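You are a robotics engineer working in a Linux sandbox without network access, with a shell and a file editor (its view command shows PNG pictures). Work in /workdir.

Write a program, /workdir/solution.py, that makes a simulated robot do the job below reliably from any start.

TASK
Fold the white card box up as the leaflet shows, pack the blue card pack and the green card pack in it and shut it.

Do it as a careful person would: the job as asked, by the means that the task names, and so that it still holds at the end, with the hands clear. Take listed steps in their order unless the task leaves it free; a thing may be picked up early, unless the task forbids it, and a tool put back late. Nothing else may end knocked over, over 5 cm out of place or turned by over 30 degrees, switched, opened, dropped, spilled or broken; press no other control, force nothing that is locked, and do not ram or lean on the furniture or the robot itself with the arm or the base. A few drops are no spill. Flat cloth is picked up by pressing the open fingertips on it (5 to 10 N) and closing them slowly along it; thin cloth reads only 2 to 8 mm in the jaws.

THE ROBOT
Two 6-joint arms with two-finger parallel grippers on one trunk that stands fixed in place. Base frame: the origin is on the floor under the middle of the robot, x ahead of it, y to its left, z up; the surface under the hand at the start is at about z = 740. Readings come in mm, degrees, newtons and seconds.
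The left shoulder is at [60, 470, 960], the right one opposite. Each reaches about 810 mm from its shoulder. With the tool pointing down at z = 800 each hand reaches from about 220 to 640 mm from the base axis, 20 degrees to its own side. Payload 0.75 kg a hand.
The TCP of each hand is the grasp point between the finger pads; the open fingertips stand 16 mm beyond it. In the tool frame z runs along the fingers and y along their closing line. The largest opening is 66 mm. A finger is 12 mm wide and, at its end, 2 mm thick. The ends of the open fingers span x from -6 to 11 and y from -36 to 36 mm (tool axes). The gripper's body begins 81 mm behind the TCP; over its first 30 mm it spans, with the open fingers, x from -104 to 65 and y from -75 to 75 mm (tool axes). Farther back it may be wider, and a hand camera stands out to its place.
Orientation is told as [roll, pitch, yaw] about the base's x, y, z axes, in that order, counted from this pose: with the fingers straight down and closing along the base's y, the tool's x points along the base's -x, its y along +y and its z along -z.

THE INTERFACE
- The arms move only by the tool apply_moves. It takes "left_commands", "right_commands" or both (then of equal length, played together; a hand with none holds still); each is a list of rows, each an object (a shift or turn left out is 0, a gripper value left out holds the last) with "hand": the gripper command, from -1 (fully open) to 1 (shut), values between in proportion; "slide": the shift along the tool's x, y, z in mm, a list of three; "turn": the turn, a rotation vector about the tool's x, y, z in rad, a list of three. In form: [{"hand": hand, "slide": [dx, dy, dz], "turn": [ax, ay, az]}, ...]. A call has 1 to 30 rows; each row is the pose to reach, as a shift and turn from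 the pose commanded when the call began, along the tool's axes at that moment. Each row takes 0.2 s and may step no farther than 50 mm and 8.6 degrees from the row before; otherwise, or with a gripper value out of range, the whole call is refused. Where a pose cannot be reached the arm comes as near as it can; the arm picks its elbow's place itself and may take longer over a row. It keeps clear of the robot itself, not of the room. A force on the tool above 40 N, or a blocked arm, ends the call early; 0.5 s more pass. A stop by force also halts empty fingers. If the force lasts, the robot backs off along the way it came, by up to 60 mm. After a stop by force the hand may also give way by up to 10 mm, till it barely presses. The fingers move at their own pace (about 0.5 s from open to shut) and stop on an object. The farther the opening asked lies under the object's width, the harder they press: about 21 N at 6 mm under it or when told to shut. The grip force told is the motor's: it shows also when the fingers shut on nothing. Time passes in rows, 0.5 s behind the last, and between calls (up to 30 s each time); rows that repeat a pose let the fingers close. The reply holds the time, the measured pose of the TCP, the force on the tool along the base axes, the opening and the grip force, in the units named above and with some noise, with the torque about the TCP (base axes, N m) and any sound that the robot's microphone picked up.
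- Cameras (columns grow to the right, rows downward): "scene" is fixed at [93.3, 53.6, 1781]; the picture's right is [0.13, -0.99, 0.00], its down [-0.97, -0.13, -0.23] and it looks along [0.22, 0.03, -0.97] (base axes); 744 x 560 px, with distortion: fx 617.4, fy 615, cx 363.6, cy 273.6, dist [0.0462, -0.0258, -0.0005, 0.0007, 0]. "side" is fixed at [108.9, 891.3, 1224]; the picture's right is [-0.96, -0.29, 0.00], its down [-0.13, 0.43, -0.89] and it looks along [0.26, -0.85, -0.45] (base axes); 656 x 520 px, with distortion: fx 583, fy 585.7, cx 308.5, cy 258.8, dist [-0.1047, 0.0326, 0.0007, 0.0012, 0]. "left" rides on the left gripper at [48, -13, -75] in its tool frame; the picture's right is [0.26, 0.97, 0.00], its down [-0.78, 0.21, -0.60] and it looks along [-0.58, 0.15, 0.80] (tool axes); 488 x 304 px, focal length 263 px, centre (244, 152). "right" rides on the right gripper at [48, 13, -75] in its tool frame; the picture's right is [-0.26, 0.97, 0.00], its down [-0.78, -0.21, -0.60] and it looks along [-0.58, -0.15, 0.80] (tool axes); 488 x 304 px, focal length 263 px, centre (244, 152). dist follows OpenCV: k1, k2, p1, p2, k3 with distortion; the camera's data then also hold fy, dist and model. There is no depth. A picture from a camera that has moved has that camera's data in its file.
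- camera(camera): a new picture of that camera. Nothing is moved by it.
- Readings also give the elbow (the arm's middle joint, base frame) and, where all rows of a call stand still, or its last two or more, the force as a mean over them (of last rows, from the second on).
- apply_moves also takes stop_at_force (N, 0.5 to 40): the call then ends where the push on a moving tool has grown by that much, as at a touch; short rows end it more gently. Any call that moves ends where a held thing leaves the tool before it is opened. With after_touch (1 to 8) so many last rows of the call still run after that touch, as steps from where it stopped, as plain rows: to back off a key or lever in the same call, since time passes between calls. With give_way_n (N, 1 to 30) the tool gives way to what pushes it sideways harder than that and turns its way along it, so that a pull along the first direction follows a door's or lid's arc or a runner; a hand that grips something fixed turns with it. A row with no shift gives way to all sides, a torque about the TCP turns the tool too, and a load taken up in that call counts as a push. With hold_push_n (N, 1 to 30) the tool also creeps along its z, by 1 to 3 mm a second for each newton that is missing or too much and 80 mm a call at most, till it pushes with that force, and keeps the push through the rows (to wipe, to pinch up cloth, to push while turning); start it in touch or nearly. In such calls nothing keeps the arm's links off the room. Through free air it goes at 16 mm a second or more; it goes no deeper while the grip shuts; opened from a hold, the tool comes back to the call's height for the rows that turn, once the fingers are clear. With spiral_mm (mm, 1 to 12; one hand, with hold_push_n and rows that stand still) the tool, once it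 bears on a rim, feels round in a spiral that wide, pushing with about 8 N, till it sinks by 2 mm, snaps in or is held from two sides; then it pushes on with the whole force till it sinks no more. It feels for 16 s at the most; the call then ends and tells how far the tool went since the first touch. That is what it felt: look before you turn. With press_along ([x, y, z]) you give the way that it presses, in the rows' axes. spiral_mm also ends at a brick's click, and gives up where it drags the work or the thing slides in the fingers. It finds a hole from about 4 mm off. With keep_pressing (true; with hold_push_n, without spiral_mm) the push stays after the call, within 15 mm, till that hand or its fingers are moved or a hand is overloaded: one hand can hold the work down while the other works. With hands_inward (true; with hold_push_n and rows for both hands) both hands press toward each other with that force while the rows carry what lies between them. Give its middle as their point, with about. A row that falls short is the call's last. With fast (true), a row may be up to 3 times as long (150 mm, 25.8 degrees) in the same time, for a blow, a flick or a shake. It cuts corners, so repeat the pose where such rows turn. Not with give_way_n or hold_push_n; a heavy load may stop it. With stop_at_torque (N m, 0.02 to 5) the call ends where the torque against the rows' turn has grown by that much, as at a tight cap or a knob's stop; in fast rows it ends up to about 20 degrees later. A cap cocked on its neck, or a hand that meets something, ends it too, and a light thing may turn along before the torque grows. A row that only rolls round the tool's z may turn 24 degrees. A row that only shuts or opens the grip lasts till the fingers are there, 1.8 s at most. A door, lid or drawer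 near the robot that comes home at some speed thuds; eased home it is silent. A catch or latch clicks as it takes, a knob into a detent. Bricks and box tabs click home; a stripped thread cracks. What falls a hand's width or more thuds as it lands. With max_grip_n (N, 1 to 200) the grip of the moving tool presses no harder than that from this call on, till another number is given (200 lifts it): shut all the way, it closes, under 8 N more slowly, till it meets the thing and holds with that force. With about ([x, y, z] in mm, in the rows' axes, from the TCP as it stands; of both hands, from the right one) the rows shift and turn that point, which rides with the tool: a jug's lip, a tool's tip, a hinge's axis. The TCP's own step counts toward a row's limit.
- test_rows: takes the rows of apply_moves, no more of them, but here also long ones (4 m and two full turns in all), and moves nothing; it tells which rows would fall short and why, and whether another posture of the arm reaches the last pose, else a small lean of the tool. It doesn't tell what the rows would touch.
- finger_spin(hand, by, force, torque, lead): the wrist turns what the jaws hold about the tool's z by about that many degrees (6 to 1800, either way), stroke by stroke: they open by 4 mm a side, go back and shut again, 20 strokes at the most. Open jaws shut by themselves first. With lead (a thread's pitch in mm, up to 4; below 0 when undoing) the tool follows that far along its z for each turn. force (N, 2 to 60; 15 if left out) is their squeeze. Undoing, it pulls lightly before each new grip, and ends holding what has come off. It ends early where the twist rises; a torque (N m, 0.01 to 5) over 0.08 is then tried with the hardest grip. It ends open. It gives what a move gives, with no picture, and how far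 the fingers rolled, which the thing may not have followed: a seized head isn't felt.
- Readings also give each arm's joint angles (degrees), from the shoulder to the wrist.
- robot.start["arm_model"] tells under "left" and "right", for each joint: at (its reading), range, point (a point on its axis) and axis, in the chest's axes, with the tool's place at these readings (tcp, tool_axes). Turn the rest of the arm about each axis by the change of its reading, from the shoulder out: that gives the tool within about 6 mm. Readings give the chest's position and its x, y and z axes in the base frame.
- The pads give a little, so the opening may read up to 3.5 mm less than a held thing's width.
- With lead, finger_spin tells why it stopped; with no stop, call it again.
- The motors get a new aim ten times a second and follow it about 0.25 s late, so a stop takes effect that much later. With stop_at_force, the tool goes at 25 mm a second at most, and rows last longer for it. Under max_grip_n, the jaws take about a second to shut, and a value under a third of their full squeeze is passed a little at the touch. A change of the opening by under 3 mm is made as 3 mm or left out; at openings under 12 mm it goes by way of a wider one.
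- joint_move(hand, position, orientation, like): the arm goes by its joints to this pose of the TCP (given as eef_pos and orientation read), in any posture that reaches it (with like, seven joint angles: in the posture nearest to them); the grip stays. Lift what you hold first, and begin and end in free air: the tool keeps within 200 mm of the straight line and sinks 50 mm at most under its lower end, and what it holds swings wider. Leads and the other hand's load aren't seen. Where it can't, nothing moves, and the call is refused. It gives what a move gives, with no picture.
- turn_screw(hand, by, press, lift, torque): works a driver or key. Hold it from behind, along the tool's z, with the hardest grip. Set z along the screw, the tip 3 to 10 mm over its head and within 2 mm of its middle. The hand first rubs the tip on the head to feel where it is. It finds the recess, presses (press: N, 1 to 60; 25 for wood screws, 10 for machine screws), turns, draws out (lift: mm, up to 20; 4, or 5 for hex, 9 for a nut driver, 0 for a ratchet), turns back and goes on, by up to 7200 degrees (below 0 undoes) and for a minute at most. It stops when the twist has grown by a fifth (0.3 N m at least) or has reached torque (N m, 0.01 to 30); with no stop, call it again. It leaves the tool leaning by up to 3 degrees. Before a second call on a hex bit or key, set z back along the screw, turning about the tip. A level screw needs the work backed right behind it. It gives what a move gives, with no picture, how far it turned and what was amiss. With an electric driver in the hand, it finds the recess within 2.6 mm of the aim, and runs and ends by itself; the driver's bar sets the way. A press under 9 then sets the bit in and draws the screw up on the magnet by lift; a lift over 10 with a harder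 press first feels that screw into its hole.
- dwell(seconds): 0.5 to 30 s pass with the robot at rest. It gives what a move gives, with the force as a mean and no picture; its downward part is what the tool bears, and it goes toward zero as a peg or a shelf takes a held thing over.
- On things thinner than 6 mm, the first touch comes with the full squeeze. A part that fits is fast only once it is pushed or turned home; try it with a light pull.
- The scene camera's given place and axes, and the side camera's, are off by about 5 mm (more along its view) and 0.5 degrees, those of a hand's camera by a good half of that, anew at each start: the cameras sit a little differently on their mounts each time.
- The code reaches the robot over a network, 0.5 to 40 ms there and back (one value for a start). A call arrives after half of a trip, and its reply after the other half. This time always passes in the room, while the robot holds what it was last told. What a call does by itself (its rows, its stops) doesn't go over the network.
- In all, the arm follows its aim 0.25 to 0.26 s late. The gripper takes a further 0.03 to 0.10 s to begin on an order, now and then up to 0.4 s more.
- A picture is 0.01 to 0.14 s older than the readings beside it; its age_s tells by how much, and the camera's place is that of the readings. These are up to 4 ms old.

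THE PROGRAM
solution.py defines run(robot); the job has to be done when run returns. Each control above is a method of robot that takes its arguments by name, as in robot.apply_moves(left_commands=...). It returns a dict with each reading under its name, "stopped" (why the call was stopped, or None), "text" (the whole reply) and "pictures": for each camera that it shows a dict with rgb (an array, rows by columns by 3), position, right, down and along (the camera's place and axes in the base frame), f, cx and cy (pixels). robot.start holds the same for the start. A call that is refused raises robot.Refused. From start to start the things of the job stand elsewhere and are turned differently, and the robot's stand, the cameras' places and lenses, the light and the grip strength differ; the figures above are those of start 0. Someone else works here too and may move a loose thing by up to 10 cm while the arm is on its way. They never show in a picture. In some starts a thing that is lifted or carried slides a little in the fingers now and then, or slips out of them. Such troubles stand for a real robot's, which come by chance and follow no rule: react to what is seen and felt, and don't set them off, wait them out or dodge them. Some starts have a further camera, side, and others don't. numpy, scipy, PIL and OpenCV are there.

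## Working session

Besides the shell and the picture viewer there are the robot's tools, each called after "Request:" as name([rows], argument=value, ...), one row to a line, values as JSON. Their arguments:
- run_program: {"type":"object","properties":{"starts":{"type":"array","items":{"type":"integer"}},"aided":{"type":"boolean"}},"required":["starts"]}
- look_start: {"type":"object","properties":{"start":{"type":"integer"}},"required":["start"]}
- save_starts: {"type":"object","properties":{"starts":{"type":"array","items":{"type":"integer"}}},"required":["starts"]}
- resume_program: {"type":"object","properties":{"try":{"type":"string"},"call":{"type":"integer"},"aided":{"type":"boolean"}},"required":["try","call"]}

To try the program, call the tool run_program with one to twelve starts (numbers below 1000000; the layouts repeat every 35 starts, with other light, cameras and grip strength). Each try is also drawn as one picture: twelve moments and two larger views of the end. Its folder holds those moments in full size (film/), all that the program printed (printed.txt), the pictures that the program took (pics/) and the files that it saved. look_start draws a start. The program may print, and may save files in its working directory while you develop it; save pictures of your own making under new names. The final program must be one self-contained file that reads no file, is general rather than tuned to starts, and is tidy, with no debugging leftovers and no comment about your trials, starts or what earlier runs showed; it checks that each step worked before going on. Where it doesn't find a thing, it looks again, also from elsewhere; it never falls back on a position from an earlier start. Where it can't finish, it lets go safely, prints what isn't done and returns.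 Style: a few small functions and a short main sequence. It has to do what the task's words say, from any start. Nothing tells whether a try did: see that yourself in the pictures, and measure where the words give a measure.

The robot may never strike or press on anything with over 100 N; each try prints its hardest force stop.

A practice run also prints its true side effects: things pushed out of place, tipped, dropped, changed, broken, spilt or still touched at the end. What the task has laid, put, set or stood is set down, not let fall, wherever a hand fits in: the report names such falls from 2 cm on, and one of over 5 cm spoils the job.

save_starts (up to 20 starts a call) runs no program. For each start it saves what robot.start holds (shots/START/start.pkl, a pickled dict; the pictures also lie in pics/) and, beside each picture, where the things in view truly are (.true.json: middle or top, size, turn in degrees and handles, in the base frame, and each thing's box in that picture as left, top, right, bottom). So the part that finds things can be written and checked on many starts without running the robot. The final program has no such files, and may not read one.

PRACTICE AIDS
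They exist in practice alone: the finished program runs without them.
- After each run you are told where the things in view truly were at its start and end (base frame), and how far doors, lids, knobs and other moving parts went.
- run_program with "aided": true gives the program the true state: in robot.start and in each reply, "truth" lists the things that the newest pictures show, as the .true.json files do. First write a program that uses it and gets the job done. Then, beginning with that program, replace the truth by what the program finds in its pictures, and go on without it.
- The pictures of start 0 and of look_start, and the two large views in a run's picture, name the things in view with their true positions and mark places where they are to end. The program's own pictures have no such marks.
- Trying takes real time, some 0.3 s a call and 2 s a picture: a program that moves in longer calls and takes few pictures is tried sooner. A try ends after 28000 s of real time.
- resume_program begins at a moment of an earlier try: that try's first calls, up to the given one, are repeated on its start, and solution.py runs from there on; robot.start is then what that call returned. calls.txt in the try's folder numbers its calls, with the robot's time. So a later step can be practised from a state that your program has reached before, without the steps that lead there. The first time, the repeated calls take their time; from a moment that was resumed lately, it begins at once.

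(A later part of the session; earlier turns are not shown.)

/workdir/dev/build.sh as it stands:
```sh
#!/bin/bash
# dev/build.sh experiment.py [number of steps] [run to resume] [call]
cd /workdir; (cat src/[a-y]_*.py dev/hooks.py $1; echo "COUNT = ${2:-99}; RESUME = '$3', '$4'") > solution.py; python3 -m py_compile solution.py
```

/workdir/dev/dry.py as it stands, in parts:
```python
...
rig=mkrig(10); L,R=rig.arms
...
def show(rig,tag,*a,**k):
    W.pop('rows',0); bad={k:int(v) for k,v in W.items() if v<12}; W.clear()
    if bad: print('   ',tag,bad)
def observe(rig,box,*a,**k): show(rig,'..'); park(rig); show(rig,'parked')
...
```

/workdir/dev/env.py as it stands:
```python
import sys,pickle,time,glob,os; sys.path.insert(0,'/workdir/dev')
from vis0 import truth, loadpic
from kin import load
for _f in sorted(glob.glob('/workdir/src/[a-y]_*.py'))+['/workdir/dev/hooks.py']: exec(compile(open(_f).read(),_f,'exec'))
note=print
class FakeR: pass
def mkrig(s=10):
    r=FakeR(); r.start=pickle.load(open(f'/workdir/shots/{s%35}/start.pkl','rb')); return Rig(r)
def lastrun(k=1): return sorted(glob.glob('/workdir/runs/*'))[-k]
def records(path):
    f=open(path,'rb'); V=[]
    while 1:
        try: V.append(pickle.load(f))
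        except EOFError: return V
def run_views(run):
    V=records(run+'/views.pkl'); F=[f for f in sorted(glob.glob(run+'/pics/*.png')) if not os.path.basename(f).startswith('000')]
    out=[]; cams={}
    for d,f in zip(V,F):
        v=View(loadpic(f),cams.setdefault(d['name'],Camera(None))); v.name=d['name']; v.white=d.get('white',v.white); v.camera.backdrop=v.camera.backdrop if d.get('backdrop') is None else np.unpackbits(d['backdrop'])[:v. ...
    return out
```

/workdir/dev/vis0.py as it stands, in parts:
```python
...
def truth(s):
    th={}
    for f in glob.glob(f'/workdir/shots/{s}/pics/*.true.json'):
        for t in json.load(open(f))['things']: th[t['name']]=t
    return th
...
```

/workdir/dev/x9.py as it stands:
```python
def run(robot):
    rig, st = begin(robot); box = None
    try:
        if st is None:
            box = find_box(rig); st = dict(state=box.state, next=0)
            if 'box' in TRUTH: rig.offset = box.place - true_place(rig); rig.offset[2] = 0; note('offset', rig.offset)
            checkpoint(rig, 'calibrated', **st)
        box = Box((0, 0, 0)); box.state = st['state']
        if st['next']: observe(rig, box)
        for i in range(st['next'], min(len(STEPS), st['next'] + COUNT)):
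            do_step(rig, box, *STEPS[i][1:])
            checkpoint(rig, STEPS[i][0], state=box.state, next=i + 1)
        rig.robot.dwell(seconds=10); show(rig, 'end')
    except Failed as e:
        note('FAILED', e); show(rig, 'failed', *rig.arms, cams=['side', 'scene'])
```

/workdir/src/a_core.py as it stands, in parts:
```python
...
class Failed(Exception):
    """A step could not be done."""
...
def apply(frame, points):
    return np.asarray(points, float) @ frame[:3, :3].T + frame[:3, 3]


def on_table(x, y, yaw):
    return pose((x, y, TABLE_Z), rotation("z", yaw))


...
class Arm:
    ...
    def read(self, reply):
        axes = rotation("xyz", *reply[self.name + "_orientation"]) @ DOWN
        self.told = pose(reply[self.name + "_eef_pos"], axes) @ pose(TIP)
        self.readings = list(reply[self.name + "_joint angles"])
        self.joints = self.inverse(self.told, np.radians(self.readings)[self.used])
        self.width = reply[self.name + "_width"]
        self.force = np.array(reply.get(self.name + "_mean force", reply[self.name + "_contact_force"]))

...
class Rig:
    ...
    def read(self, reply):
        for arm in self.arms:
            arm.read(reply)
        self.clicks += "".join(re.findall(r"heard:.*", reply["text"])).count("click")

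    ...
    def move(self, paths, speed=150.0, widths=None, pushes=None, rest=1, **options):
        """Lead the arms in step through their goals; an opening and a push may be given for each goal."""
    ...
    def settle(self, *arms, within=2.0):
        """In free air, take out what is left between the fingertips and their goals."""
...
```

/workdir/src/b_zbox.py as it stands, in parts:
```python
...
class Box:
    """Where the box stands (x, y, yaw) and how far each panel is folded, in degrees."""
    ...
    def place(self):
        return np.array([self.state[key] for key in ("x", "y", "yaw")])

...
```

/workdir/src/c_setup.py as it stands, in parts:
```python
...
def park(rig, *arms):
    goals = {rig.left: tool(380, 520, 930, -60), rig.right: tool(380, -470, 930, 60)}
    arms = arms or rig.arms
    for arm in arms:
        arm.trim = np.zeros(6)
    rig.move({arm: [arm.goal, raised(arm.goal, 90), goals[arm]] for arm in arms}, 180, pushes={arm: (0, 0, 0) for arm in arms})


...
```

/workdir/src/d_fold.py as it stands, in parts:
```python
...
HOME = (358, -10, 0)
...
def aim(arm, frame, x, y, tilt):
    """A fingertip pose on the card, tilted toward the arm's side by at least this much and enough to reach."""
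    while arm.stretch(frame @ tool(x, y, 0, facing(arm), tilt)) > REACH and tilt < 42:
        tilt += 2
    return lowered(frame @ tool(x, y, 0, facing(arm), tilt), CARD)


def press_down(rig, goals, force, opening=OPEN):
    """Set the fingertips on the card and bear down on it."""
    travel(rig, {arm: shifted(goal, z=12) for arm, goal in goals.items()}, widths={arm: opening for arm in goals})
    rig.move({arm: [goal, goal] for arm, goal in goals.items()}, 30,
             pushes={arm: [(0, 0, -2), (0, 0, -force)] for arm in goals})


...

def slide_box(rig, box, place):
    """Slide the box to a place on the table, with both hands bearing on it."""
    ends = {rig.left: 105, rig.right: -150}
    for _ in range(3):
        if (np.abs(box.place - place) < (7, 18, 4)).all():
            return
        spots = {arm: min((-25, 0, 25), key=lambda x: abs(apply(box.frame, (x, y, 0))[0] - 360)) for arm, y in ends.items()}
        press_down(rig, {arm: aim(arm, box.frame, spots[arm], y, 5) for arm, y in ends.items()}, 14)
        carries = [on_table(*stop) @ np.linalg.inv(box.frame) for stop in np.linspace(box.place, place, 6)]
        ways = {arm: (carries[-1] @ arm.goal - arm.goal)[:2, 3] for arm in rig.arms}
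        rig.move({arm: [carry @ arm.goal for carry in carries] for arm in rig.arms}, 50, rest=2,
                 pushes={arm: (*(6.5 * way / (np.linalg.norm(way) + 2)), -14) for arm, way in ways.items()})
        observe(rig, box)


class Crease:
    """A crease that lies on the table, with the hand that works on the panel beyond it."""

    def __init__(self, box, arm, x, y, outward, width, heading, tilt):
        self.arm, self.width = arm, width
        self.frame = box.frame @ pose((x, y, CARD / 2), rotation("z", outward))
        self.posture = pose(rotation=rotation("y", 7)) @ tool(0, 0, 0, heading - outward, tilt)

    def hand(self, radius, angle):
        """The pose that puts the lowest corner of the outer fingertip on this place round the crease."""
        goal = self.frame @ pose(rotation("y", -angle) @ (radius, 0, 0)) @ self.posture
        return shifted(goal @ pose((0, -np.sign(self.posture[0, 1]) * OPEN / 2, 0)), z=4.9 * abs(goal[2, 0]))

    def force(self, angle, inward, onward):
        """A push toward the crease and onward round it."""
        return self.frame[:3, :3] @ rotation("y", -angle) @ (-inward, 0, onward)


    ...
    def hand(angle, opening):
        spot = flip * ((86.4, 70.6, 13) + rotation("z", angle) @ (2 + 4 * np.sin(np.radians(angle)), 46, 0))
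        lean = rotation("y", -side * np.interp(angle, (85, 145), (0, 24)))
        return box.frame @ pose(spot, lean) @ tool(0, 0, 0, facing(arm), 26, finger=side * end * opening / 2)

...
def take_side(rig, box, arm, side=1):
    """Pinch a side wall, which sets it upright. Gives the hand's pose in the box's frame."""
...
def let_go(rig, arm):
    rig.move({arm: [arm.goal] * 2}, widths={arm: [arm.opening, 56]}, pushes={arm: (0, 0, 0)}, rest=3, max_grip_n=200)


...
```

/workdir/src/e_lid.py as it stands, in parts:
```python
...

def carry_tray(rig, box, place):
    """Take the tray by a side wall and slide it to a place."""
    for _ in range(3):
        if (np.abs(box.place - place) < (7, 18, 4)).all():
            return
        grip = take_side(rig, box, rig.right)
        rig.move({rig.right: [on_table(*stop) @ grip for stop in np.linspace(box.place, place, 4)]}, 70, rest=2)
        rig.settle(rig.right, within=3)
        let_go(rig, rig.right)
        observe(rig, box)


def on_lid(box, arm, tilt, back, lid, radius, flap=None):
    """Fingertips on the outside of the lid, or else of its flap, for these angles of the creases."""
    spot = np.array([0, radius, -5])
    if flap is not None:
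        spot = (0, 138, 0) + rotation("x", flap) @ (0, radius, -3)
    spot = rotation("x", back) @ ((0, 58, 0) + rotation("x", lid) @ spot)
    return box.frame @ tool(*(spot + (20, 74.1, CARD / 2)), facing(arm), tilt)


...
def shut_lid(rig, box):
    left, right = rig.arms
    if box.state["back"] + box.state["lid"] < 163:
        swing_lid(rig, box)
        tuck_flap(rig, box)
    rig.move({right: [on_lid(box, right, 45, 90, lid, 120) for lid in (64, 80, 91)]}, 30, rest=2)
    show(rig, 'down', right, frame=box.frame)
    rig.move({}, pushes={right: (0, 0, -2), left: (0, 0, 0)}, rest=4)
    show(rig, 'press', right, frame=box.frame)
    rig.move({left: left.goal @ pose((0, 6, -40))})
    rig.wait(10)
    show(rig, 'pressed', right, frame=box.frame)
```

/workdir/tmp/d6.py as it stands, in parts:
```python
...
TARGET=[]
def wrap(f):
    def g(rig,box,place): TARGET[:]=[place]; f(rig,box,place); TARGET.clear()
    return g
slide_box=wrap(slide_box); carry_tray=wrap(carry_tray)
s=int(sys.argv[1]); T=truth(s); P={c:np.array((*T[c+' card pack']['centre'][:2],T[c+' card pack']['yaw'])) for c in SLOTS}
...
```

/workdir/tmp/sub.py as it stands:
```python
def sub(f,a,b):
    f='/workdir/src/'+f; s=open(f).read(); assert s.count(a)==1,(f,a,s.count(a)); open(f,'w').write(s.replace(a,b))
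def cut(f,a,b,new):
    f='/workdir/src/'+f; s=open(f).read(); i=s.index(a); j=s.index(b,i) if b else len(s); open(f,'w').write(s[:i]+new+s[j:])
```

```bash
cd /workdir && python3 - <<'Q'
exec(open('tmp/sub.py').read())
cut('d_fold.py','def slide_box(','class Crease','''def bring_box(rig, box, place, shift):
    """Shift the box until it is seen to stand at this place."""
    for _ in range(5):
        if (np.abs(box.place - place) < (7, 18, 4)).all():
            return
        shift(rig, box, place)
        observe(rig, box)
    raise Failed("the box does not come to its place")


def slide(rig, box, place):
    """Slide the box over the table, with both hands bearing on it well clear of the robot's body."""
    def spot(y):
        flat = range(-25, 26, 25) if box.state["far side"] > 10 else range(-90, 91, 15)
        return min(flat, key=lambda x: (max(abs(apply(box.frame, (x, y, 0))[0] - 360), 40), abs(x))), y

    press_down(rig, {arm: aim(arm, box.frame, *spot(y), 5) for arm, y in zip(rig.arms, (120, -120))}, 14)
    carries = [on_table(*stop) @ np.linalg.inv(box.frame) for stop in np.linspace(box.place, place, 6)]
    ways = {arm: (carries[-1] @ arm.goal - arm.goal)[:2, 3] for arm in rig.arms}
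    rig.move({arm: [carry @ arm.goal for carry in carries] for arm in rig.arms}, 50, rest=2,
             pushes={arm: (*(6.5 * way / (np.linalg.norm(way) + 2)), -14) for arm, way in ways.items()})


''')
import re
for f in ('d_fold.py','e_lid.py','f_pack.py'):
    s=open('src/'+f).read()
    s=re.sub(r'(?m)^(\s+)slide_box\(rig, box, (.*)\)$',r'\1bring_box(rig, box, \2, slide)',s)
    s=re.sub(r'(?m)^(\s+)carry_tray\(rig, box, (.*)\)$',r'\1bring_box(rig, box, \2, carry)',s)
    s=s.replace("carries = [","moves = [").replace("carries[-1]","moves[-1]").replace("[carry @ arm.goal for carry in carries]","[move @ arm.goal for move in moves]")
    open('src/'+f,'w').write(s)
cut('e_lid.py','def carry_tray(','def on_lid','''def carry(rig, box, place):
    """Take the tray by a side wall and draw it over the table."""
    grip = take_side(rig, box, rig.right)
    rig.move({rig.right: [on_table(*stop) @ grip for stop in np.linspace(box.place, place, 4)]}, 70, rest=2)
    rig.settle(rig.right, within=3)
    let_go(rig, rig.right)


''')
sub('e_lid.py',"for lid in (64, 80, 91)","for lid in (64, 80, 89)")
s=open('tmp/d6.py').read()
s=s.replace("slide_box=wrap(slide_box); carry_tray=wrap(carry_tray)","bring_box=wrap(bring_box)").replace("def g(rig,box,place): TARGET[:]=[place]; f(rig,box,place)","def g(rig,box,place,h): TARGET[:]=[place]; f(rig,box,place,h)")
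open('tmp/d6.py','w').write(s)
Q
cat > tmp/d9.py <<'Q'
exec(open('/workdir/dev/dry.py').read())
for s in range(35):
    T=truth(s); box=Box((*T['white card box']['centre'][:2],T['white card box']['yaw'])); park(rig); W.clear()
    slide(rig,box,(318,-10,0)); park(rig); W['step']=99; show(rig,'%d %s'%(s,box.place))
for a,b in [((318,-10,0),(352,-10,25)),((352,-10,25),HOME)]:
    box=Box(a); box.state['far side']=80; park(rig); W.clear(); slide(rig,box,b); show(rig,str(a))
Q
python3 tmp/d9.py; python3 - <<'Q'
import sys; sys.path.insert(0,'/workdir/dev')
from vis0 import truth
for s in range(35):
    T=truth(s); f=lambda k:'(%d,%d,%d)'%(*T[k]['centre'][:2],T[k]['yaw']) if k in T else '-'
    print(s,*map(f,['white card box','blue card pack','green card pack','leaflet']),end=' | ' if s%2==0 else '\n')
Q
```

```text
    2 [323. 218.  28.] {'Rik': -25, 'Rlimit': 0, 'Rreach': 7}
    7 [408.  55.  17.] {'Rplate': 7}
    8 [358. 118.  33.] {'Rlimit': 9}
    9 [407.  64.  24.] {'Rplate': 0}
    11 [443. 197.   7.] {'Rlimit': 8, 'Rplate': 6}
    21 [411.  89.  34.] {'Rplate': 0}
    27 [386.   5.  27.] {'Rplate': 7}
    31 [386. 207. -28.] {'Rlimit': 9, 'Lplate': 7}
0 (316,9,-10) (341,-277,79) (415,431,-54) - | 1 (292,60,-18) (403,-284,70) (479,382,104) -
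2 (323,218,28) (406,-138,37) (423,516,63) - | 3 (330,62,-21) (366,-269,-15) (300,396,-115) -
4 (298,87,30) (405,-247,-69) (494,532,-120) (659,261,-88) | 5 (358,17,-22) (317,-328,-8) (297,454,164) -
6 (336,133,-12) (360,-253,1) (512,471,-119) - | 7 (408,55,17) (289,-299,-179) (373,500,-140) -
8 (358,118,33) (438,-293,20) (542,470,50) - | 9 (407,64,24) (333,-348,171) (505,493,100) -
10 (325,65,-7) (506,-212,19) (441,472,21) - | 11 (443,197,7) (301,-221,-178) (363,566,0) -
12 (338,7,16) (333,-359,-56) (340,435,-60) - | 13 (324,11,24) (380,-256,-120) (404,546,104) -
14 (373,50,4) (443,-226,-169) (346,436,82) - | 15 (282,93,-25) (356,-289,-82) (402,470,3) -
16 (353,144,-11) (463,-276,121) (304,498,41) - | 17 (370,29,-24) (483,-287,-96) (373,426,54) -
18 (282,109,-26) (354,-200,105) (481,505,-67) (657,202,-82) | 19 (332,73,32) (307,-254,-117) (472,370,-110) -
20 (296,84,-30) (486,-157,-69) (349,510,-92) - | 21 (411,89,34) (450,-309,-136) (500,509,2) -
22 (389,-7,-10) (336,-261,146) (461,477,54) - | 23 (374,110,-11) (364,-218,-146) (335,471,149) -
24 (323,54,23) (477,-337,-135) (457,415,82) (608,99,-91) | 25 (424,20,-7) (359,-289,161) (515,509,31) -
26 (298,-1,28) (500,-257,64) (431,521,-130) - | 27 (386,5,27) (431,-319,172) (298,470,76) -
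28 (335,94,-27) (290,-232,-81) (303,487,-45) - | 29 (421,105,4) (430,-198,147) (326,471,99) -
30 (399,61,-9) (515,-297,-113) (406,477,170) - | 31 (386,207,-28) (504,-190,-83) (313,468,-105) -
32 (345,41,2) (427,-232,-13) (368,496,152) - | 33 (396,67,10) (338,-229,-69) (316,559,-130) -
34 (400,32,18) (364,-252,95) (347,419,-106) - | 
```

```bash
cd /workdir && python3 - <<'Q'
exec(open('tmp/sub.py').read())
cut('d_fold.py','    def spot(y):','    moves = [','''    def awkwardness(spot):
        return max(45, *(abs(apply(frame, (*spot, 0))[0] - 380) for frame in (box.frame, on_table(*place))))

    def spots(y):
        on_ears = [(x, 105 * np.sign(y)) for x in (50, -50, 80, -80) if box.state["far side"] < 10]
        return [(0, y), (25, y), (-25, y)] + on_ears

    ends = {rig.left: 105, rig.right: -150}
    press_down(rig, {arm: aim(arm, box.frame, *min(spots(y), key=awkwardness), 5) for arm, y in ends.items()}, 14)
''')
sub('d_fold.py',"max(45, *(abs(apply(frame, (*spot, 0))[0] - 380)","max(75, *(abs(apply(frame, (*spot, 0))[0] - 380)")
Q
python3 tmp/d9.py
```

```text
    1 [292.  60. -18.] {'hands': 10}
    2 [323. 218.  28.] {'Rik': 5, 'Rlimit': 0}
    3 [330.  62. -21.] {'hands': 10}
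    7 [408.  55.  17.] {'Rleaf': 8}
    8 [358. 118.  33.] {'Rlimit': 5, 'Rleaf': -4}
    11 [443. 197.   7.] {'Rlimit': 5, 'Rleaf': -5}
    21 [411.  89.  34.] {'Rlimit': 1, 'Rleaf': -36}
    27 [386.   5.  27.] {'Rleaf': 8}
    28 [335.  94. -27.] {'hands': 9}
    31 [386. 207. -28.] {'Rlimit': 10}
```

```bash
cd /workdir && cat > tmp/d10.py <<'Q'
exec(open('/workdir/dev/dry.py').read())
print(np.degrees(R.limits))
_pd=press_down
def press_down(rig,goals,*a):
    _pd(rig,goals,*a); print(R.goal[:3,3],R.goal[:3,2],np.degrees(R.goal_joints)); show(rig,'pressed')
for s in (2,8,11,21):
    T=truth(s); box=Box((*T['white card box']['centre'][:2],T['white card box']['yaw'])); park(rig); W.clear()
    slide(rig,box,(318,-10,0)); park(rig); W['step']=99; show(rig,'%d %s'%(s,box.place))
Q
python3 tmp/d10.py
```

```text
[[-175. -104.    2. -175. -105. -175.]
 [ 175.   70.  178.  175.  126.  175.]]
[393.4  85.6 746. ] [-0.3  0.6 -0.7] [ 46.8  70.   38.3  46.1  63.6 -89.9]
    pressed {'Rik': 5, 'Rlimit': 0}
    2 [323. 218.  28.] {'Rik': 5, 'Rlimit': 0}
[439.7  -7.8 745.5] [-0.3  0.5 -0.8] [ 39.   64.   48.3  37.8  68.5 -98.6]
    pressed {'Rlimit': 5, 'Rleaf': -4}
    8 [358. 118.  33.] {'Rlimit': 5, 'Rleaf': -4}
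[461.3  48.1 745.6] [-0.1  0.6 -0.8] [ 43.2  64.1  48.9  39.1  50.2 -75. ]
    pressed {'Rlimit': 5, 'Rleaf': -5}
    11 [443. 197.   7.] {'Rlimit': 5, 'Rleaf': -5}
[474.2 -49.3 746. ] [-0.4  0.6 -0.7] [  31.3   68.1   43.6   44.5   76.1 -107.1]
    pressed {'Rlimit': 1, 'Rleaf': -36}
    21 [411.  89.  34.] {'Rlimit': 1, 'Rleaf': -36}
```

```bash
cd /workdir && python3 - <<'Q'
exec(open('tmp/sub.py').read())
cut('d_fold.py','    def spots(y):','    moves = [','''    def hand(arm, y):
        on_ears = [(x, 110 * np.sign(y)) for x in (50, -50, 80, -80) if box.state["far side"] < 10]
        spot = apply(box.frame, (*min([(0, y), (25, y), (-25, y)] + on_ears, key=awkwardness), 0))
        return aim(arm, on_table(*spot[:2], 15 * np.sign(y)), 0, 0, 8)

    press_down(rig, {rig.left: hand(rig.left, 105), rig.right: hand(rig.right, -150)}, 14)
''')
Q
python3 tmp/d9.py;  python3 tmp/d6.py 2 | tr '\n' ' '; dev/build.sh dev/x9.py
```

```text
    2 [323. 218.  28.] {'Rlimit': 8, 'Rwrist': 7}
    7 [408.  55.  17.] {'Rleaf': 9}
    8 [358. 118.  33.] {'Rlimit': 9}
    11 [443. 197.   7.] {'Rjump': 9, 'Rlimit': 8, 'Rwrist': 10, 'Rleaf': 2}
    21 [411.  89.  34.] {'Rlimit': 11, 'Rleaf': -8}
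    31 [386. 207. -28.] {'Rlimit': 11}
raise the far side     aside blue [ 406. -138.   37.] (np.float64(485.0), np.float64(-340.0))     .. {'Rlimit': 8, 'Rwrist': 7}     parked {'Rwrist': 7} raise the near side     held {'Lwrist': 10}     .. {'Lwrist': 10}     parked {'Lwrist': 10} fold the back ears in     ear {'Lwrist': 11}     ear {'Lwrist': 11} fold the front ears in     ear {'Rwrist': 8, 'hands': 10}     ear {'Rwrist': 9, 'hands': 11} raise the front     lifted {'Rtable': 11}     under {'Rtable': 11}     parked {'step': 10} roll the front in and lock its tabs     seated {'Rjump': 9, 'hands': 11} square the back ears     ear {'Lwrist': 11}     ear {'Lwrist': 11} raise the back     lifted {'Ltable': 11}     under {'Ltable': 11}     parked {'step': 10} lay the lid open fold the far wing in     beside {'Lleaf': 10}     held {'hands': 10}     .. {'hands': 11} fold the near wing in     held {'hands': 10}     .. {'hands': 11} fold the flap in     lifted {'Ltable': 11}     under {'Ltable': 11}     held {'Ltable': 11}     flap {'Ltable': 7}     parked {'step': 11} pack the blue pack     parked {'step': 10}     set {'Rlimit': 9}     .. {'step': 10, 'Rlimit': 9} pack the green pack shut the lid     lifted {'Ltable': 11}     under {'Ltable': 11}     over {'step': 11, 'Ltable': 11} 
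```

Request:
run_program(starts=[18,2,21,31,20,26], aided=true)

```text
start 18: the program ran to its end; ended at 1100 s after 422 calls; force stops 0; side effects: none; picture: runs/052_start18/film.png
truly, at the start (base frame, mm): white card box middle [282.0, 109.0, 741.0], turned -26.0 degrees; blue card pack middle [354.0, -200.0, 748.0], turned 105.0 degrees; white card box inside top [283.0, 111.0, 743.0], turned -26.0 degrees; green card pack middle [481.0, 505.0, 748.0], turned -67.0 degrees; white card box lid flap middle [412.0, 374.0, 741.0], turned to 0.0 degrees (shut 90.0, open 0.0); white card box right front ear middle [341.0, -31.0, 741.0], turned to -0.0 degrees (shut 90.0, open 0.0); white card box lid middle [371.0, 290.0, 741.0], turned to -0.0 degrees (shut 90.0, open 0.0); white card box right side middle [385.0, 58.0, 741.0], turned to -0.0 degrees (shut 90.0, open 0.0); white card box front wall middle [236.0, 17.0, 741.0], turned to -0.0 degrees (shut 90.0, open 0.0); white card box left lid wing middle [279.0, 339.0, 741.0], turned to 0.0 degrees (shut 90.0, open 0.0); white card box wall top middle [222.0, -12.0, 741.0], turned to -0.0 degrees (shut 90.0, open 0.0); white card box right lid wing middle [466.0, 247.0, 741.0], turned to 0.0 degrees (shut 90.0, open 0.0); white card box inner wall middle [208.0, -41.0, 741.0], turned to -0.0 degrees (shut 90.0, open 0.0); white card box right back ear middle [430.0, 148.0, 741.0], turned to 0.0 degrees (shut 90.0, open 0.0); white card box back wall middle [327.0, 202.0, 741.0], turned to -0.0 degrees (shut 90.0, open 0.0); leaflet middle [657.0, 202.0, 873.0], turned -82.0 degrees
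truly, at the end (base frame, mm): green card pack middle [320.0, 1.0, 751.0], turned -90.0 degrees; corner carton middle [660.0, -405.0, 762.0], turned -94.0 degrees; wax tin middle [660.0, -300.0, 767.0], turned -79.0 degrees; chalk tub middle [740.0, 580.0, 777.0], turned -96.0 degrees; white card box wall top middle [354.0, -80.0, 799.0], turned to 94.2 degrees (shut 90.0, open 0.0); white card box front wall middle [354.0, -83.0, 771.0], turned to 89.5 degrees (shut 90.0, open 0.0); paste tub middle [760.0, -400.0, 777.0], turned -82.0 degrees; white card box inner wall middle [354.0, -76.0, 770.0], turned to 85.0 degrees (shut 90.0, open 0.0); white card box lid flap middle [353.0, -72.0, 778.0], turned to 88.8 degrees (shut 90.0, open 0.0); staple carton middle [660.0, -190.0, 762.0], turned -103.0 degrees; leaflet middle [657.0, 202.0, 873.0], turned -82.0 degrees
truly, parts that move: white card box lid flap turns from 90 (shut) to 0 (open) degrees: 0 at the start, 0 to 117.5 on the way, 88.8 at the end; white card box right front ear turns from 90 (shut) to 0 (open) degrees: -0 at the start, -6.3 to 169.4 on the way, 89.6 at the end; white card box lid turns from 90 (shut) to 0 (open) degrees: -0 at the start, -2.2 to 90.1 on the way, 90.1 at the end; white card box right side turns from 90 (shut) to 0 (open) degrees: -0 at the start, -0 to 137.8 on the way, 89.7 at the end; white card box front wall turns from 90 (shut) to 0 (open) degrees: -0 at the start, -0 to 90.6 on the way, 89.5 at the end; white card box left lid wing turns from 90 (shut) to 0 (open) degrees: 0 at the start, 0 to 149.2 on the way, 88.8 at the end; white card box wall top turns from 90 (shut) to 0 (open) degrees: -0 at the start, -0.1 to 94.4 on the way, 94.2 at the end; white card box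 right lid wing turns from 90 (shut) to 0 (open) degrees: 0 at the start, 0 to 147.4 on the way, 88.2 at the end

start 2: the program ran to its end; ended at 1107 s after 423 calls; force stops 0; side effects: none; picture: runs/052_start2/film.png
truly, at the start (base frame, mm): white card box middle [323.0, 218.0, 741.0], turned 28.0 degrees; blue card pack middle [406.0, -138.0, 748.0], turned 37.0 degrees; white card box inside top [322.0, 220.0, 743.0], turned 28.0 degrees; green card pack middle [423.0, 516.0, 748.0], turned 63.0 degrees; white card box right lid wing middle [318.0, 448.0, 741.0], turned to 0.0 degrees (shut 90.0, open 0.0); white card box right back ear middle [378.0, 361.0, 741.0], turned to 0.0 degrees (shut 90.0, open 0.0); white card box left front ear middle [268.0, 75.0, 741.0], turned to -0.0 degrees (shut 90.0, open 0.0); white card box inner wall middle [402.0, 70.0, 741.0], turned to -0.0 degrees (shut 90.0, open 0.0); white card box lid middle [228.0, 396.0, 741.0], turned to -0.0 degrees (shut 90.0, open 0.0); white card box wall top middle [387.0, 99.0, 741.0], turned to -0.0 degrees (shut 90.0, open 0.0); white card box back wall middle [274.0, 309.0, 741.0], turned to -0.0 degrees (shut 90.0, open 0.0); white card box front wall middle [372.0, 127.0, 741.0], turned to -0.0 degrees (shut 90.0, open 0.0); white card box right side middle [425.0, 273.0, 741.0], turned to -0.0 degrees (shut 90.0, open 0.0); white card box lid flap middle [184.0, 478.0, 741.0], turned to 0.0 degrees (shut 90.0, open 0.0); white card box left side middle [221.0, 164.0, 741.0], turned to -0.0 degrees (shut 90.0, open 0.0); white card box left lid wing middle [135.0, 350.0, 741.0], turned to 0.0 degrees (shut 90.0, open 0.0)
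truly, at the end (base frame, mm): green card pack middle [324.0, -1.0, 751.0], turned -90.0 degrees; corner carton middle [660.0, -355.0, 762.0], turned -94.0 degrees; wax tin middle [660.0, -250.0, 767.0], turned -79.0 degrees; leaflet middle [641.0, 235.0, 873.0], turned -88.0 degrees; white card box wall top middle [357.0, -79.0, 799.0], turned to 92.0 degrees (shut 90.0, open 0.0); chalk tub middle [740.0, 630.0, 777.0], turned -96.0 degrees; white card box front wall middle [357.0, -82.0, 771.0], turned to 89.5 degrees (shut 90.0, open 0.0); paste tub middle [760.0, -350.0, 777.0], turned -82.0 degrees; white card box inner wall middle [357.0, -75.0, 771.0], turned to 87.2 degrees (shut 90.0, open 0.0); white card box lid flap middle [357.0, -71.0, 778.0], turned to 88.7 degrees (shut 90.0, open 0.0)
truly, parts that move: white card box right lid wing turns from 90 (shut) to 0 (open) degrees: 0 at the start, 0 to 147.5 on the way, 88.2 at the end; white card box right back ear turns from 90 (shut) to 0 (open) degrees: 0 at the start, -7.7 to 172 on the way, 92.3 at the end; white card box left front ear turns from 90 (shut) to 0 (open) degrees: -0 at the start, -8 to 172 on the way, 89.6 at the end; white card box inner wall turns from 90 (shut) to 0 (open) degrees: -0 at the start, -0.1 to 110.3 on the way, 87.2 at the end; white card box lid turns from 90 (shut) to 0 (open) degrees: -0 at the start, -2.1 to 90.5 on the way, 90.5 at the end; white card box wall top turns from 90 (shut) to 0 (open) degrees: -0 at the start, -0.1 to 92.2 on the way, 92 at the end; white card box back wall turns from 90 (shut) to 0 (open) degrees: -0 at the start, -0.9 to 90.5 on the way, 89.6 at the end; white card box front wall turns from 90 (shut) to 0 (open) degrees: -0 at the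 start, -0 to 90.6 on the way, 89.5 at the end

start 21: the program ran to its end; ended at 1079 s after 414 calls; force stops 0; side effects: none; picture: runs/052_start21/film.png
truly, at the start (base frame, mm): white card box middle [411.0, 89.0, 741.0], turned 34.0 degrees; blue card pack middle [450.0, -309.0, 748.0], turned -136.0 degrees; white card box inside top [410.0, 90.0, 743.0], turned 34.0 degrees; green card pack middle [500.0, 509.0, 748.0], turned 2.0 degrees; white card box right lid wing middle [381.0, 317.0, 741.0], turned to 0.0 degrees (shut 90.0, open 0.0); white card box right back ear middle [450.0, 237.0, 741.0], turned to 0.0 degrees (shut 90.0, open 0.0); white card box left front ear middle [372.0, -59.0, 741.0], turned to -0.0 degrees (shut 90.0, open 0.0); white card box lid middle [297.0, 255.0, 741.0], turned to -0.0 degrees (shut 90.0, open 0.0); white card box back wall middle [353.0, 174.0, 741.0], turned to -0.0 degrees (shut 90.0, open 0.0); white card box lid flap middle [245.0, 332.0, 741.0], turned to 0.0 degrees (shut 90.0, open 0.0); white card box left side middle [315.0, 24.0, 741.0], turned to -0.0 degrees (shut 90.0, open 0.0); white card box right side middle [506.0, 154.0, 741.0], turned to -0.0 degrees (shut 90.0, open 0.0); white card box front wall middle [469.0, 4.0, 741.0], turned to -0.0 degrees (shut 90.0, open 0.0); white card box wall top middle [487.0, -23.0, 741.0], turned to -0.0 degrees (shut 90.0, open 0.0); white card box inner wall middle [505.0, -49.0, 741.0], turned to -0.0 degrees (shut 90.0, open 0.0); white card box left lid wing middle [210.0, 199.0, 741.0], turned to 0.0 degrees (shut 90.0, open 0.0)
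truly, at the end (base frame, mm): green card pack middle [323.0, -4.0, 751.0], turned -89.0 degrees; white card box wall top middle [354.0, -84.0, 799.0], turned to 93.2 degrees (shut 90.0, open 0.0); white card box front wall middle [354.0, -88.0, 771.0], turned to 89.5 degrees (shut 90.0, open 0.0); corner carton middle [760.0, -455.0, 762.0], turned -94.0 degrees; white card box inner wall middle [354.0, -80.0, 771.0], turned to 86.1 degrees (shut 90.0, open 0.0); wax tin middle [760.0, -350.0, 767.0], turned -79.0 degrees
truly, parts that move: white card box right lid wing turns from 90 (shut) to 0 (open) degrees: 0 at the start, 0 to 150 on the way, 89.2 at the end; white card box right back ear turns from 90 (shut) to 0 (open) degrees: 0 at the start, -3.8 to 172 on the way, 92 at the end; white card box left front ear turns from 90 (shut) to 0 (open) degrees: -0 at the start, -8.3 to 172 on the way, 89.6 at the end; white card box lid turns from 90 (shut) to 0 (open) degrees: -0 at the start, -2.2 to 92 on the way, 92 at the end; white card box back wall turns from 90 (shut) to 0 (open) degrees: -0 at the start, -1.4 to 90.5 on the way, 88.1 at the end; white card box lid flap turns from 90 (shut) to 0 (open) degrees: 0 at the start, 0 to 114.7 on the way, 87.2 at the end; white card box left side turns from 90 (shut) to 0 (open) degrees: -0 at the start, -0 to 138.8 on the way, 89.6 at the end; white card box right side turns from 90 (shut) to 0 (open) degrees: -0 at the start, -0 to 136.5 on the way, 89.6 at the end

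start 31: the program ran to its end; ended at 1111 s after 422 calls; force stops 0; side effects: none; picture: runs/052_start31/film.png
truly, at the start (base frame, mm): white card box middle [386.0, 207.0, 741.0], turned -28.0 degrees; blue card pack middle [504.0, -190.0, 748.0], turned -83.0 degrees; white card box inside top [387.0, 208.0, 743.0], turned -28.0 degrees; green card pack middle [313.0, 468.0, 748.0], turned -105.0 degrees; white card box left lid wing middle [390.0, 436.0, 741.0], turned to 0.0 degrees (shut 90.0, open 0.0); white card box left back ear middle [331.0, 349.0, 741.0], turned to 0.0 degrees (shut 90.0, open 0.0); white card box lid middle [480.0, 385.0, 741.0], turned to -0.0 degrees (shut 90.0, open 0.0); white card box lid flap middle [523.0, 468.0, 741.0], turned to 0.0 degrees (shut 90.0, open 0.0); white card box back wall middle [434.0, 298.0, 741.0], turned to -0.0 degrees (shut 90.0, open 0.0); white card box inner wall middle [308.0, 59.0, 741.0], turned to -0.0 degrees (shut 90.0, open 0.0); white card box wall top middle [323.0, 87.0, 741.0], turned to -0.0 degrees (shut 90.0, open 0.0); white card box front wall middle [338.0, 115.0, 741.0], turned to -0.0 degrees (shut 90.0, open 0.0); white card box left side middle [284.0, 261.0, 741.0], turned to -0.0 degrees (shut 90.0, open 0.0); white card box right lid wing middle [573.0, 340.0, 741.0], turned to 0.0 degrees (shut 90.0, open 0.0); white card box right front ear middle [442.0, 64.0, 741.0], turned to -0.0 degrees (shut 90.0, open 0.0); white card box left front ear middle [237.0, 172.0, 741.0], turned to -0.0 degrees (shut 90.0, open 0.0)
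truly, at the end (base frame, mm): green card pack middle [320.0, -7.0, 751.0], turned 89.0 degrees; white card box wall top middle [352.0, -86.0, 799.0], turned to 92.8 degrees (shut 90.0, open 0.0); white card box front wall middle [352.0, -89.0, 771.0], turned to 89.5 degrees (shut 90.0, open 0.0); white card box inner wall middle [352.0, -82.0, 771.0], turned to 86.5 degrees (shut 90.0, open 0.0); white card box lid flap middle [352.0, -78.0, 775.0], turned to 87.7 degrees (shut 90.0, open 0.0); corner carton middle [760.0, -355.0, 762.0], turned -94.0 degrees
truly, parts that move: white card box left lid wing turns from 90 (shut) to 0 (open) degrees: 0 at the start, 0 to 149 on the way, 88.6 at the end; white card box left back ear turns from 90 (shut) to 0 (open) degrees: 0 at the start, -11.5 to 172 on the way, 93.4 at the end; white card box lid turns from 90 (shut) to 0 (open) degrees: -0 at the start, -2.2 to 91.5 on the way, 91.5 at the end; white card box lid flap turns from 90 (shut) to 0 (open) degrees: 0 at the start, -0.4 to 118.8 on the way, 87.7 at the end; white card box back wall turns from 90 (shut) to 0 (open) degrees: -0 at the start, -0.6 to 90.5 on the way, 88.3 at the end; white card box inner wall turns from 90 (shut) to 0 (open) degrees: -0 at the start, -0 to 108.2 on the way, 86.5 at the end; white card box wall top turns from 90 (shut) to 0 (open) degrees: -0 at the start, -0.1 to 92.9 on the way, 92.8 at the end; white card box front wall turns from 90 (shut) to 0 (open) degrees: -0 at the start, -0 to 90.6 on the way, 89.5 at the end

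start 20: the program ran to its end; ended at 975 s after 368 calls; force stops 0; side effects: none; picture: runs/052_start20/film.png
truly, at the start (base frame, mm): white card box middle [296.0, 84.0, 741.0], turned -30.0 degrees; blue card pack middle [486.0, -157.0, 748.0], turned -69.0 degrees; white card box inside top [297.0, 85.0, 743.0], turned -30.0 degrees; green card pack middle [349.0, 510.0, 748.0], turned -92.0 degrees; white card box lid flap middle [444.0, 338.0, 741.0], turned to 0.0 degrees (shut 90.0, open 0.0); white card box front wall middle [244.0, -5.0, 741.0], turned to -0.0 degrees (shut 90.0, open 0.0); white card box wall top middle [227.0, -33.0, 741.0], turned to -0.0 degrees (shut 90.0, open 0.0); white card box right front ear middle [345.0, -61.0, 741.0], turned to -0.0 degrees (shut 90.0, open 0.0); white card box inner wall middle [211.0, -61.0, 741.0], turned to -0.0 degrees (shut 90.0, open 0.0); white card box lid middle [397.0, 258.0, 741.0], turned to -0.0 degrees (shut 90.0, open 0.0); white card box right side middle [396.0, 26.0, 741.0], turned to -0.0 degrees (shut 90.0, open 0.0); white card box left lid wing middle [309.0, 313.0, 741.0], turned to 0.0 degrees (shut 90.0, open 0.0); white card box left front ear middle [146.0, 56.0, 741.0], turned to -0.0 degrees (shut 90.0, open 0.0); white card box right lid wing middle [489.0, 208.0, 741.0], turned to 0.0 degrees (shut 90.0, open 0.0); white card box left side middle [196.0, 142.0, 741.0], turned to -0.0 degrees (shut 90.0, open 0.0); white card box back wall middle [348.0, 173.0, 741.0], turned to -0.0 degrees (shut 90.0, open 0.0)
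truly, at the end (base frame, mm): white card box middle [356.0, -12.0, 741.0], turned -1.0 degrees; blue card pack middle [385.0, -7.0, 751.0], turned 90.0 degrees; white card box inside top [356.0, -11.0, 743.0], turned -1.0 degrees; green card pack middle [337.0, 182.0, 752.0], turned 3.0 degrees; white card box lid flap middle [359.0, 267.0, 764.0], turned to 68.5 degrees (shut 90.0, open 0.0); white card box left lid wing middle [276.0, 193.0, 763.0], turned to 88.4 degrees (shut 90.0, open 0.0); white card box right lid wing middle [441.0, 191.0, 763.0], turned to 88.8 degrees (shut 90.0, open 0.0); white card box lid middle [358.0, 189.0, 742.0], turned to -0.1 degrees (shut 90.0, open 0.0); corner carton middle [660.0, -405.0, 762.0], turned -94.0 degrees; white card box back wall middle [357.0, 91.0, 742.0], turned to 0.1 degrees (shut 90.0, open 0.0); white card box right back ear middle [414.0, 57.0, 771.0], turned to 91.4 degrees (shut 90.0, open 0.0); white card box left back ear middle [300.0, 57.0, 770.0], turned to 94.1 degrees (shut 90.0, open 0.0); wax tin middle [660.0, -300.0, 767.0], turned -79.0 degrees; white card box wall top middle [355.0, -83.0, 799.0], turned to 93.8 degrees (shut 90.0, open 0.0); leaflet middle [658.0, 117.0, 873.0], turned -93.0 degrees; white card box front wall middle [355.0, -87.0, 771.0], turned to 89.5 degrees (shut 90.0, open 0.0)
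truly, parts that move: white card box lid flap turns from 90 (shut) to 0 (open) degrees: 0 at the start, 0 to 117.6 on the way, 68.5 at the end; white card box front wall turns from 90 (shut) to 0 (open) degrees: -0 at the start, -0 to 90.8 on the way, 89.5 at the end; white card box wall top turns from 90 (shut) to 0 (open) degrees: -0 at the start, -0.1 to 97.7 on the way, 93.8 at the end; white card box right front ear turns from 90 (shut) to 0 (open) degrees: -0 at the start, -7.5 to 171 on the way, 89.6 at the end; white card box inner wall turns from 90 (shut) to 0 (open) degrees: -0 at the start, -0 to 110.8 on the way, 85.4 at the end; white card box lid turns from 90 (shut) to 0 (open) degrees: -0 at the start, -2.2 to 13.2 on the way, -0.1 at the end; white card box right side turns from 90 (shut) to 0 (open) degrees: -0 at the start, -0 to 138.4 on the way, 89.7 at the end; white card box left lid wing turns from 90 (shut) to 0 (open) degrees: 0 at the start, 0 to 148.6 on the way, 88.4 at the end

start 26: the program ran to its end; ended at 1073 s after 403 calls; force stops 0; side effects: none; picture: runs/052_start26/film.png
truly, at the start (base frame, mm): white card box middle [298.0, -1.0, 741.0], turned 28.0 degrees; blue card pack middle [500.0, -257.0, 748.0], turned 64.0 degrees; white card box inside top [297.0, 1.0, 743.0], turned 28.0 degrees; green card pack middle [431.0, 521.0, 748.0], turned -130.0 degrees; white card box front wall middle [346.0, -92.0, 741.0], turned to -0.0 degrees (shut 90.0, open 0.0); white card box left side middle [195.0, -55.0, 741.0], turned to 0.0 degrees (shut 90.0, open 0.0); white card box left front ear middle [243.0, -143.0, 741.0], turned to -0.0 degrees (shut 90.0, open 0.0); white card box wall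 top middle [361.0, -121.0, 741.0], turned to -0.0 degrees (shut 90.0, open 0.0); white card box inner wall middle [376.0, -149.0, 741.0], turned to -0.0 degrees (shut 90.0, open 0.0); white card box back wall middle [249.0, 90.0, 741.0], turned to -0.0 degrees (shut 90.0, open 0.0); white card box left back ear middle [149.0, 33.0, 741.0], turned to 0.0 degrees (shut 90.0, open 0.0); white card box right side middle [400.0, 54.0, 741.0], turned to -0.0 degrees (shut 90.0, open 0.0); white card box right front ear middle [447.0, -35.0, 741.0], turned to -0.0 degrees (shut 90.0, open 0.0); white card box right back ear middle [353.0, 142.0, 741.0], turned to 0.0 degrees (shut 90.0, open 0.0); white card box right lid wing middle [293.0, 229.0, 741.0], turned to 0.0 degrees (shut 90.0, open 0.0); white card box lid middle [203.0, 177.0, 741.0], turned to -0.0 degrees (shut 90.0, open 0.0)
truly, at the end (base frame, mm): green card pack middle [324.0, -7.0, 751.0], turned 89.0 degrees; corner carton middle [660.0, -455.0, 762.0], turned -94.0 degrees; wax tin middle [660.0, -350.0, 767.0], turned -79.0 degrees; chalk tub middle [740.0, 530.0, 777.0], turned -96.0 degrees; staple carton middle [660.0, -240.0, 762.0], turned -103.0 degrees; white card box wall top middle [357.0, -85.0, 799.0], turned to 92.8 degrees (shut 90.0, open 0.0); paste tub middle [760.0, -450.0, 777.0], turned -82.0 degrees; white card box front wall middle [357.0, -88.0, 771.0], turned to 89.5 degrees (shut 90.0, open 0.0); white card box inner wall middle [357.0, -81.0, 771.0], turned to 86.5 degrees (shut 90.0, open 0.0); white card box lid flap middle [357.0, -77.0, 773.0], turned to 86.9 degrees (shut 90.0, open 0.0); eyelet carton middle [760.0, -340.0, 762.0], turned -88.0 degrees
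truly, parts that move: white card box front wall turns from 90 (shut) to 0 (open) degrees: -0 at the start, -0 to 90.7 on the way, 89.5 at the end; white card box left side turns from 90 (shut) to 0 (open) degrees: 0 at the start, 0 to 138.1 on the way, 89.5 at the end; white card box left front ear turns from 90 (shut) to 0 (open) degrees: -0 at the start, -7 to 172 on the way, 89.6 at the end; white card box wall top turns from 90 (shut) to 0 (open) degrees: -0 at the start, -0.1 to 94 on the way, 92.8 at the end; white card box inner wall turns from 90 (shut) to 0 (open) degrees: -0 at the start, -0.1 to 111.5 on the way, 86.5 at the end; white card box back wall turns from 90 (shut) to 0 (open) degrees: -0 at the start, -0.3 to 90.5 on the way, 88.2 at the end; white card box left back ear turns from 90 (shut) to 0 (open) degrees: 0 at the start, -6.9 to 172 on the way, 91.4 at the end; white card box right side turns from 90 (shut) to 0 (open) degrees: -0 at the start, -0 to 138.8 on the way, 89.6 at the end
```

```bash
cd /workdir && dev/log.sh 20 '.' 335 400 | cut -c1-250 | head -50; for s in 18 2 21 31 26; do dev/log.sh $s 'FAIL|fail|!!|RETRY' | cut -c1-200; done; grep -h beside runs/05[12]*/log.txt | sed 's/.* R\?L\?\[[^]]*\] e\(\[[^]]*\]\) F\(\[[^]]*\]\) w66.*/\2/' | tr -s ' ' | tr '\n' ' '
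```

```text
===== runs/052_start20
339 [357.1 -11.5 -0.2] err[ 0.6 -0.4 -0.2]
342 pack blue close [ 492. -333. 111.] err[3.5 3.1 0. ]
346 gripped R[ 490.2 -333.6 2.8] e[-1.8 -0.6 -1.2] F[0 0 2] w55 | box[355 -12 741] 0 t0 eFF=90 eNF=90 F=90 rim=94 in=85 flap=69
349 set R[387.4 -4.5 4.9] e[-0.7 -0.9 -1.8] F[-4 -5 6] w55 | SF=90 SN=90 eFB=91 eNB=94 B=7 wF=89
354 [358.1 -12. -0.2] err[ 0.6 -0.9 0.8]
354 pack blue [388. -6. 90.] err[1.5 0.1 0. ]
354 [358.1 -12. -0.2] err[ 0.6 -0.9 0.8]
358 pack green close [349. 527. 90.] err[-3.5 2.1 1. ]
361 gripped L[348.5 527.1 3.7] e[-0.5 0.1 -0.3] F[0 0 2] w55 | wN=88
 !! call 362 ['left hand out of reach, approached as far as the arm can: row 25 (row 25: joint 6 at its end (1 is at the shoulder); short by 11.0 mm and 9.0 degrees)']
 !! call 366 ['left hand out of reach, approached as far as the arm can: row 15 (row 15: joint 6 at its end (1 is at the shoulder); short by 10.0 mm and 8.0 degrees)']
FAILED a pose is out of reach
368 failed L[368.9 401.1 160.3] e[0. 0. 0.] F[4 0 0] w61 R[ 381.9 -470.4 196.3] e[0. 0. 0.] F[-1 0 -2] w66 | 
checkpoints 35 82 110 142 162 183 207 227 242 253 283 314 332 355 least fit 0.8
===== runs/052_start18
 !! call 201 ['heard: click, click']
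 !! call 366 ['stopped in row 4 (left hand): the held thing left the tool; the commanded pose is now the measured one']
RETRY the pack is not in the fingers []
checkpoints 35 77 111 143 163 184 210 230 245 256 286 317 335 358 390 421 least fit 0.95
===== runs/052_start2
 !! call 201 ['heard: click, click']
 !! call 351 ['stopped in row 6 (right hand): the held thing left the tool; the commanded pose is now the measured one']
RETRY the pack is not in the fingers []
checkpoints 35 76 111 143 163 184 210 230 245 256 287 319 337 375 391 422 least fit 0.92
===== runs/052_start21
 !! call 195 ['heard: click, click']
RETRY the pack is not in the fingers []
checkpoints 35 76 104 136 156 177 204 224 239 250 280 315 333 355 382 413 least fit 0.9
===== runs/052_start31
 !! call 221 ['heard: click, click']
checkpoints 35 93 127 159 179 200 226 246 261 272 302 334 352 374 390 421 least fit 0.84
===== runs/052_start26
 !! call 198 ['heard: click, click']
checkpoints 35 75 109 141 161 182 207 227 242 253 285 315 333 355 371 402 least fit 0.97
[12 5 -2] [-7 -5 3] [ 8 -2 2] [-10 8 11] [7 0 0] [-5 -5 7] [10 -3 0] [-8 4 9] [ 2 -9 12] [10 3 0] [-7 -6 8] [12 -5 -1] [-8 5 10] [7 1 1] [-10 -12 16] [ 8 -3 1] [-8 6 9] [7 0 3] [-14 -17 20] [4 0 2] [-12 9 13] [8 3 0] [-8 -8 9] [11 -4 -2] [-8 6 10] [10 4 0] [-8 -8 11] [11 -4 -2] [-6 6 9] [6 0 2] [-14 -16 21] [11 -5 -2] [-10 8 14] [7 0 3] [-7 -6 5] [ 9 -3 1] [-7 6 10] [ 9 2 -1] [-14 -18 22] [10 -4 0] [-6 4 8] [10 3 1] [-8 -6 4] [ 8 -4 -2] [-6 4 5] 
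```

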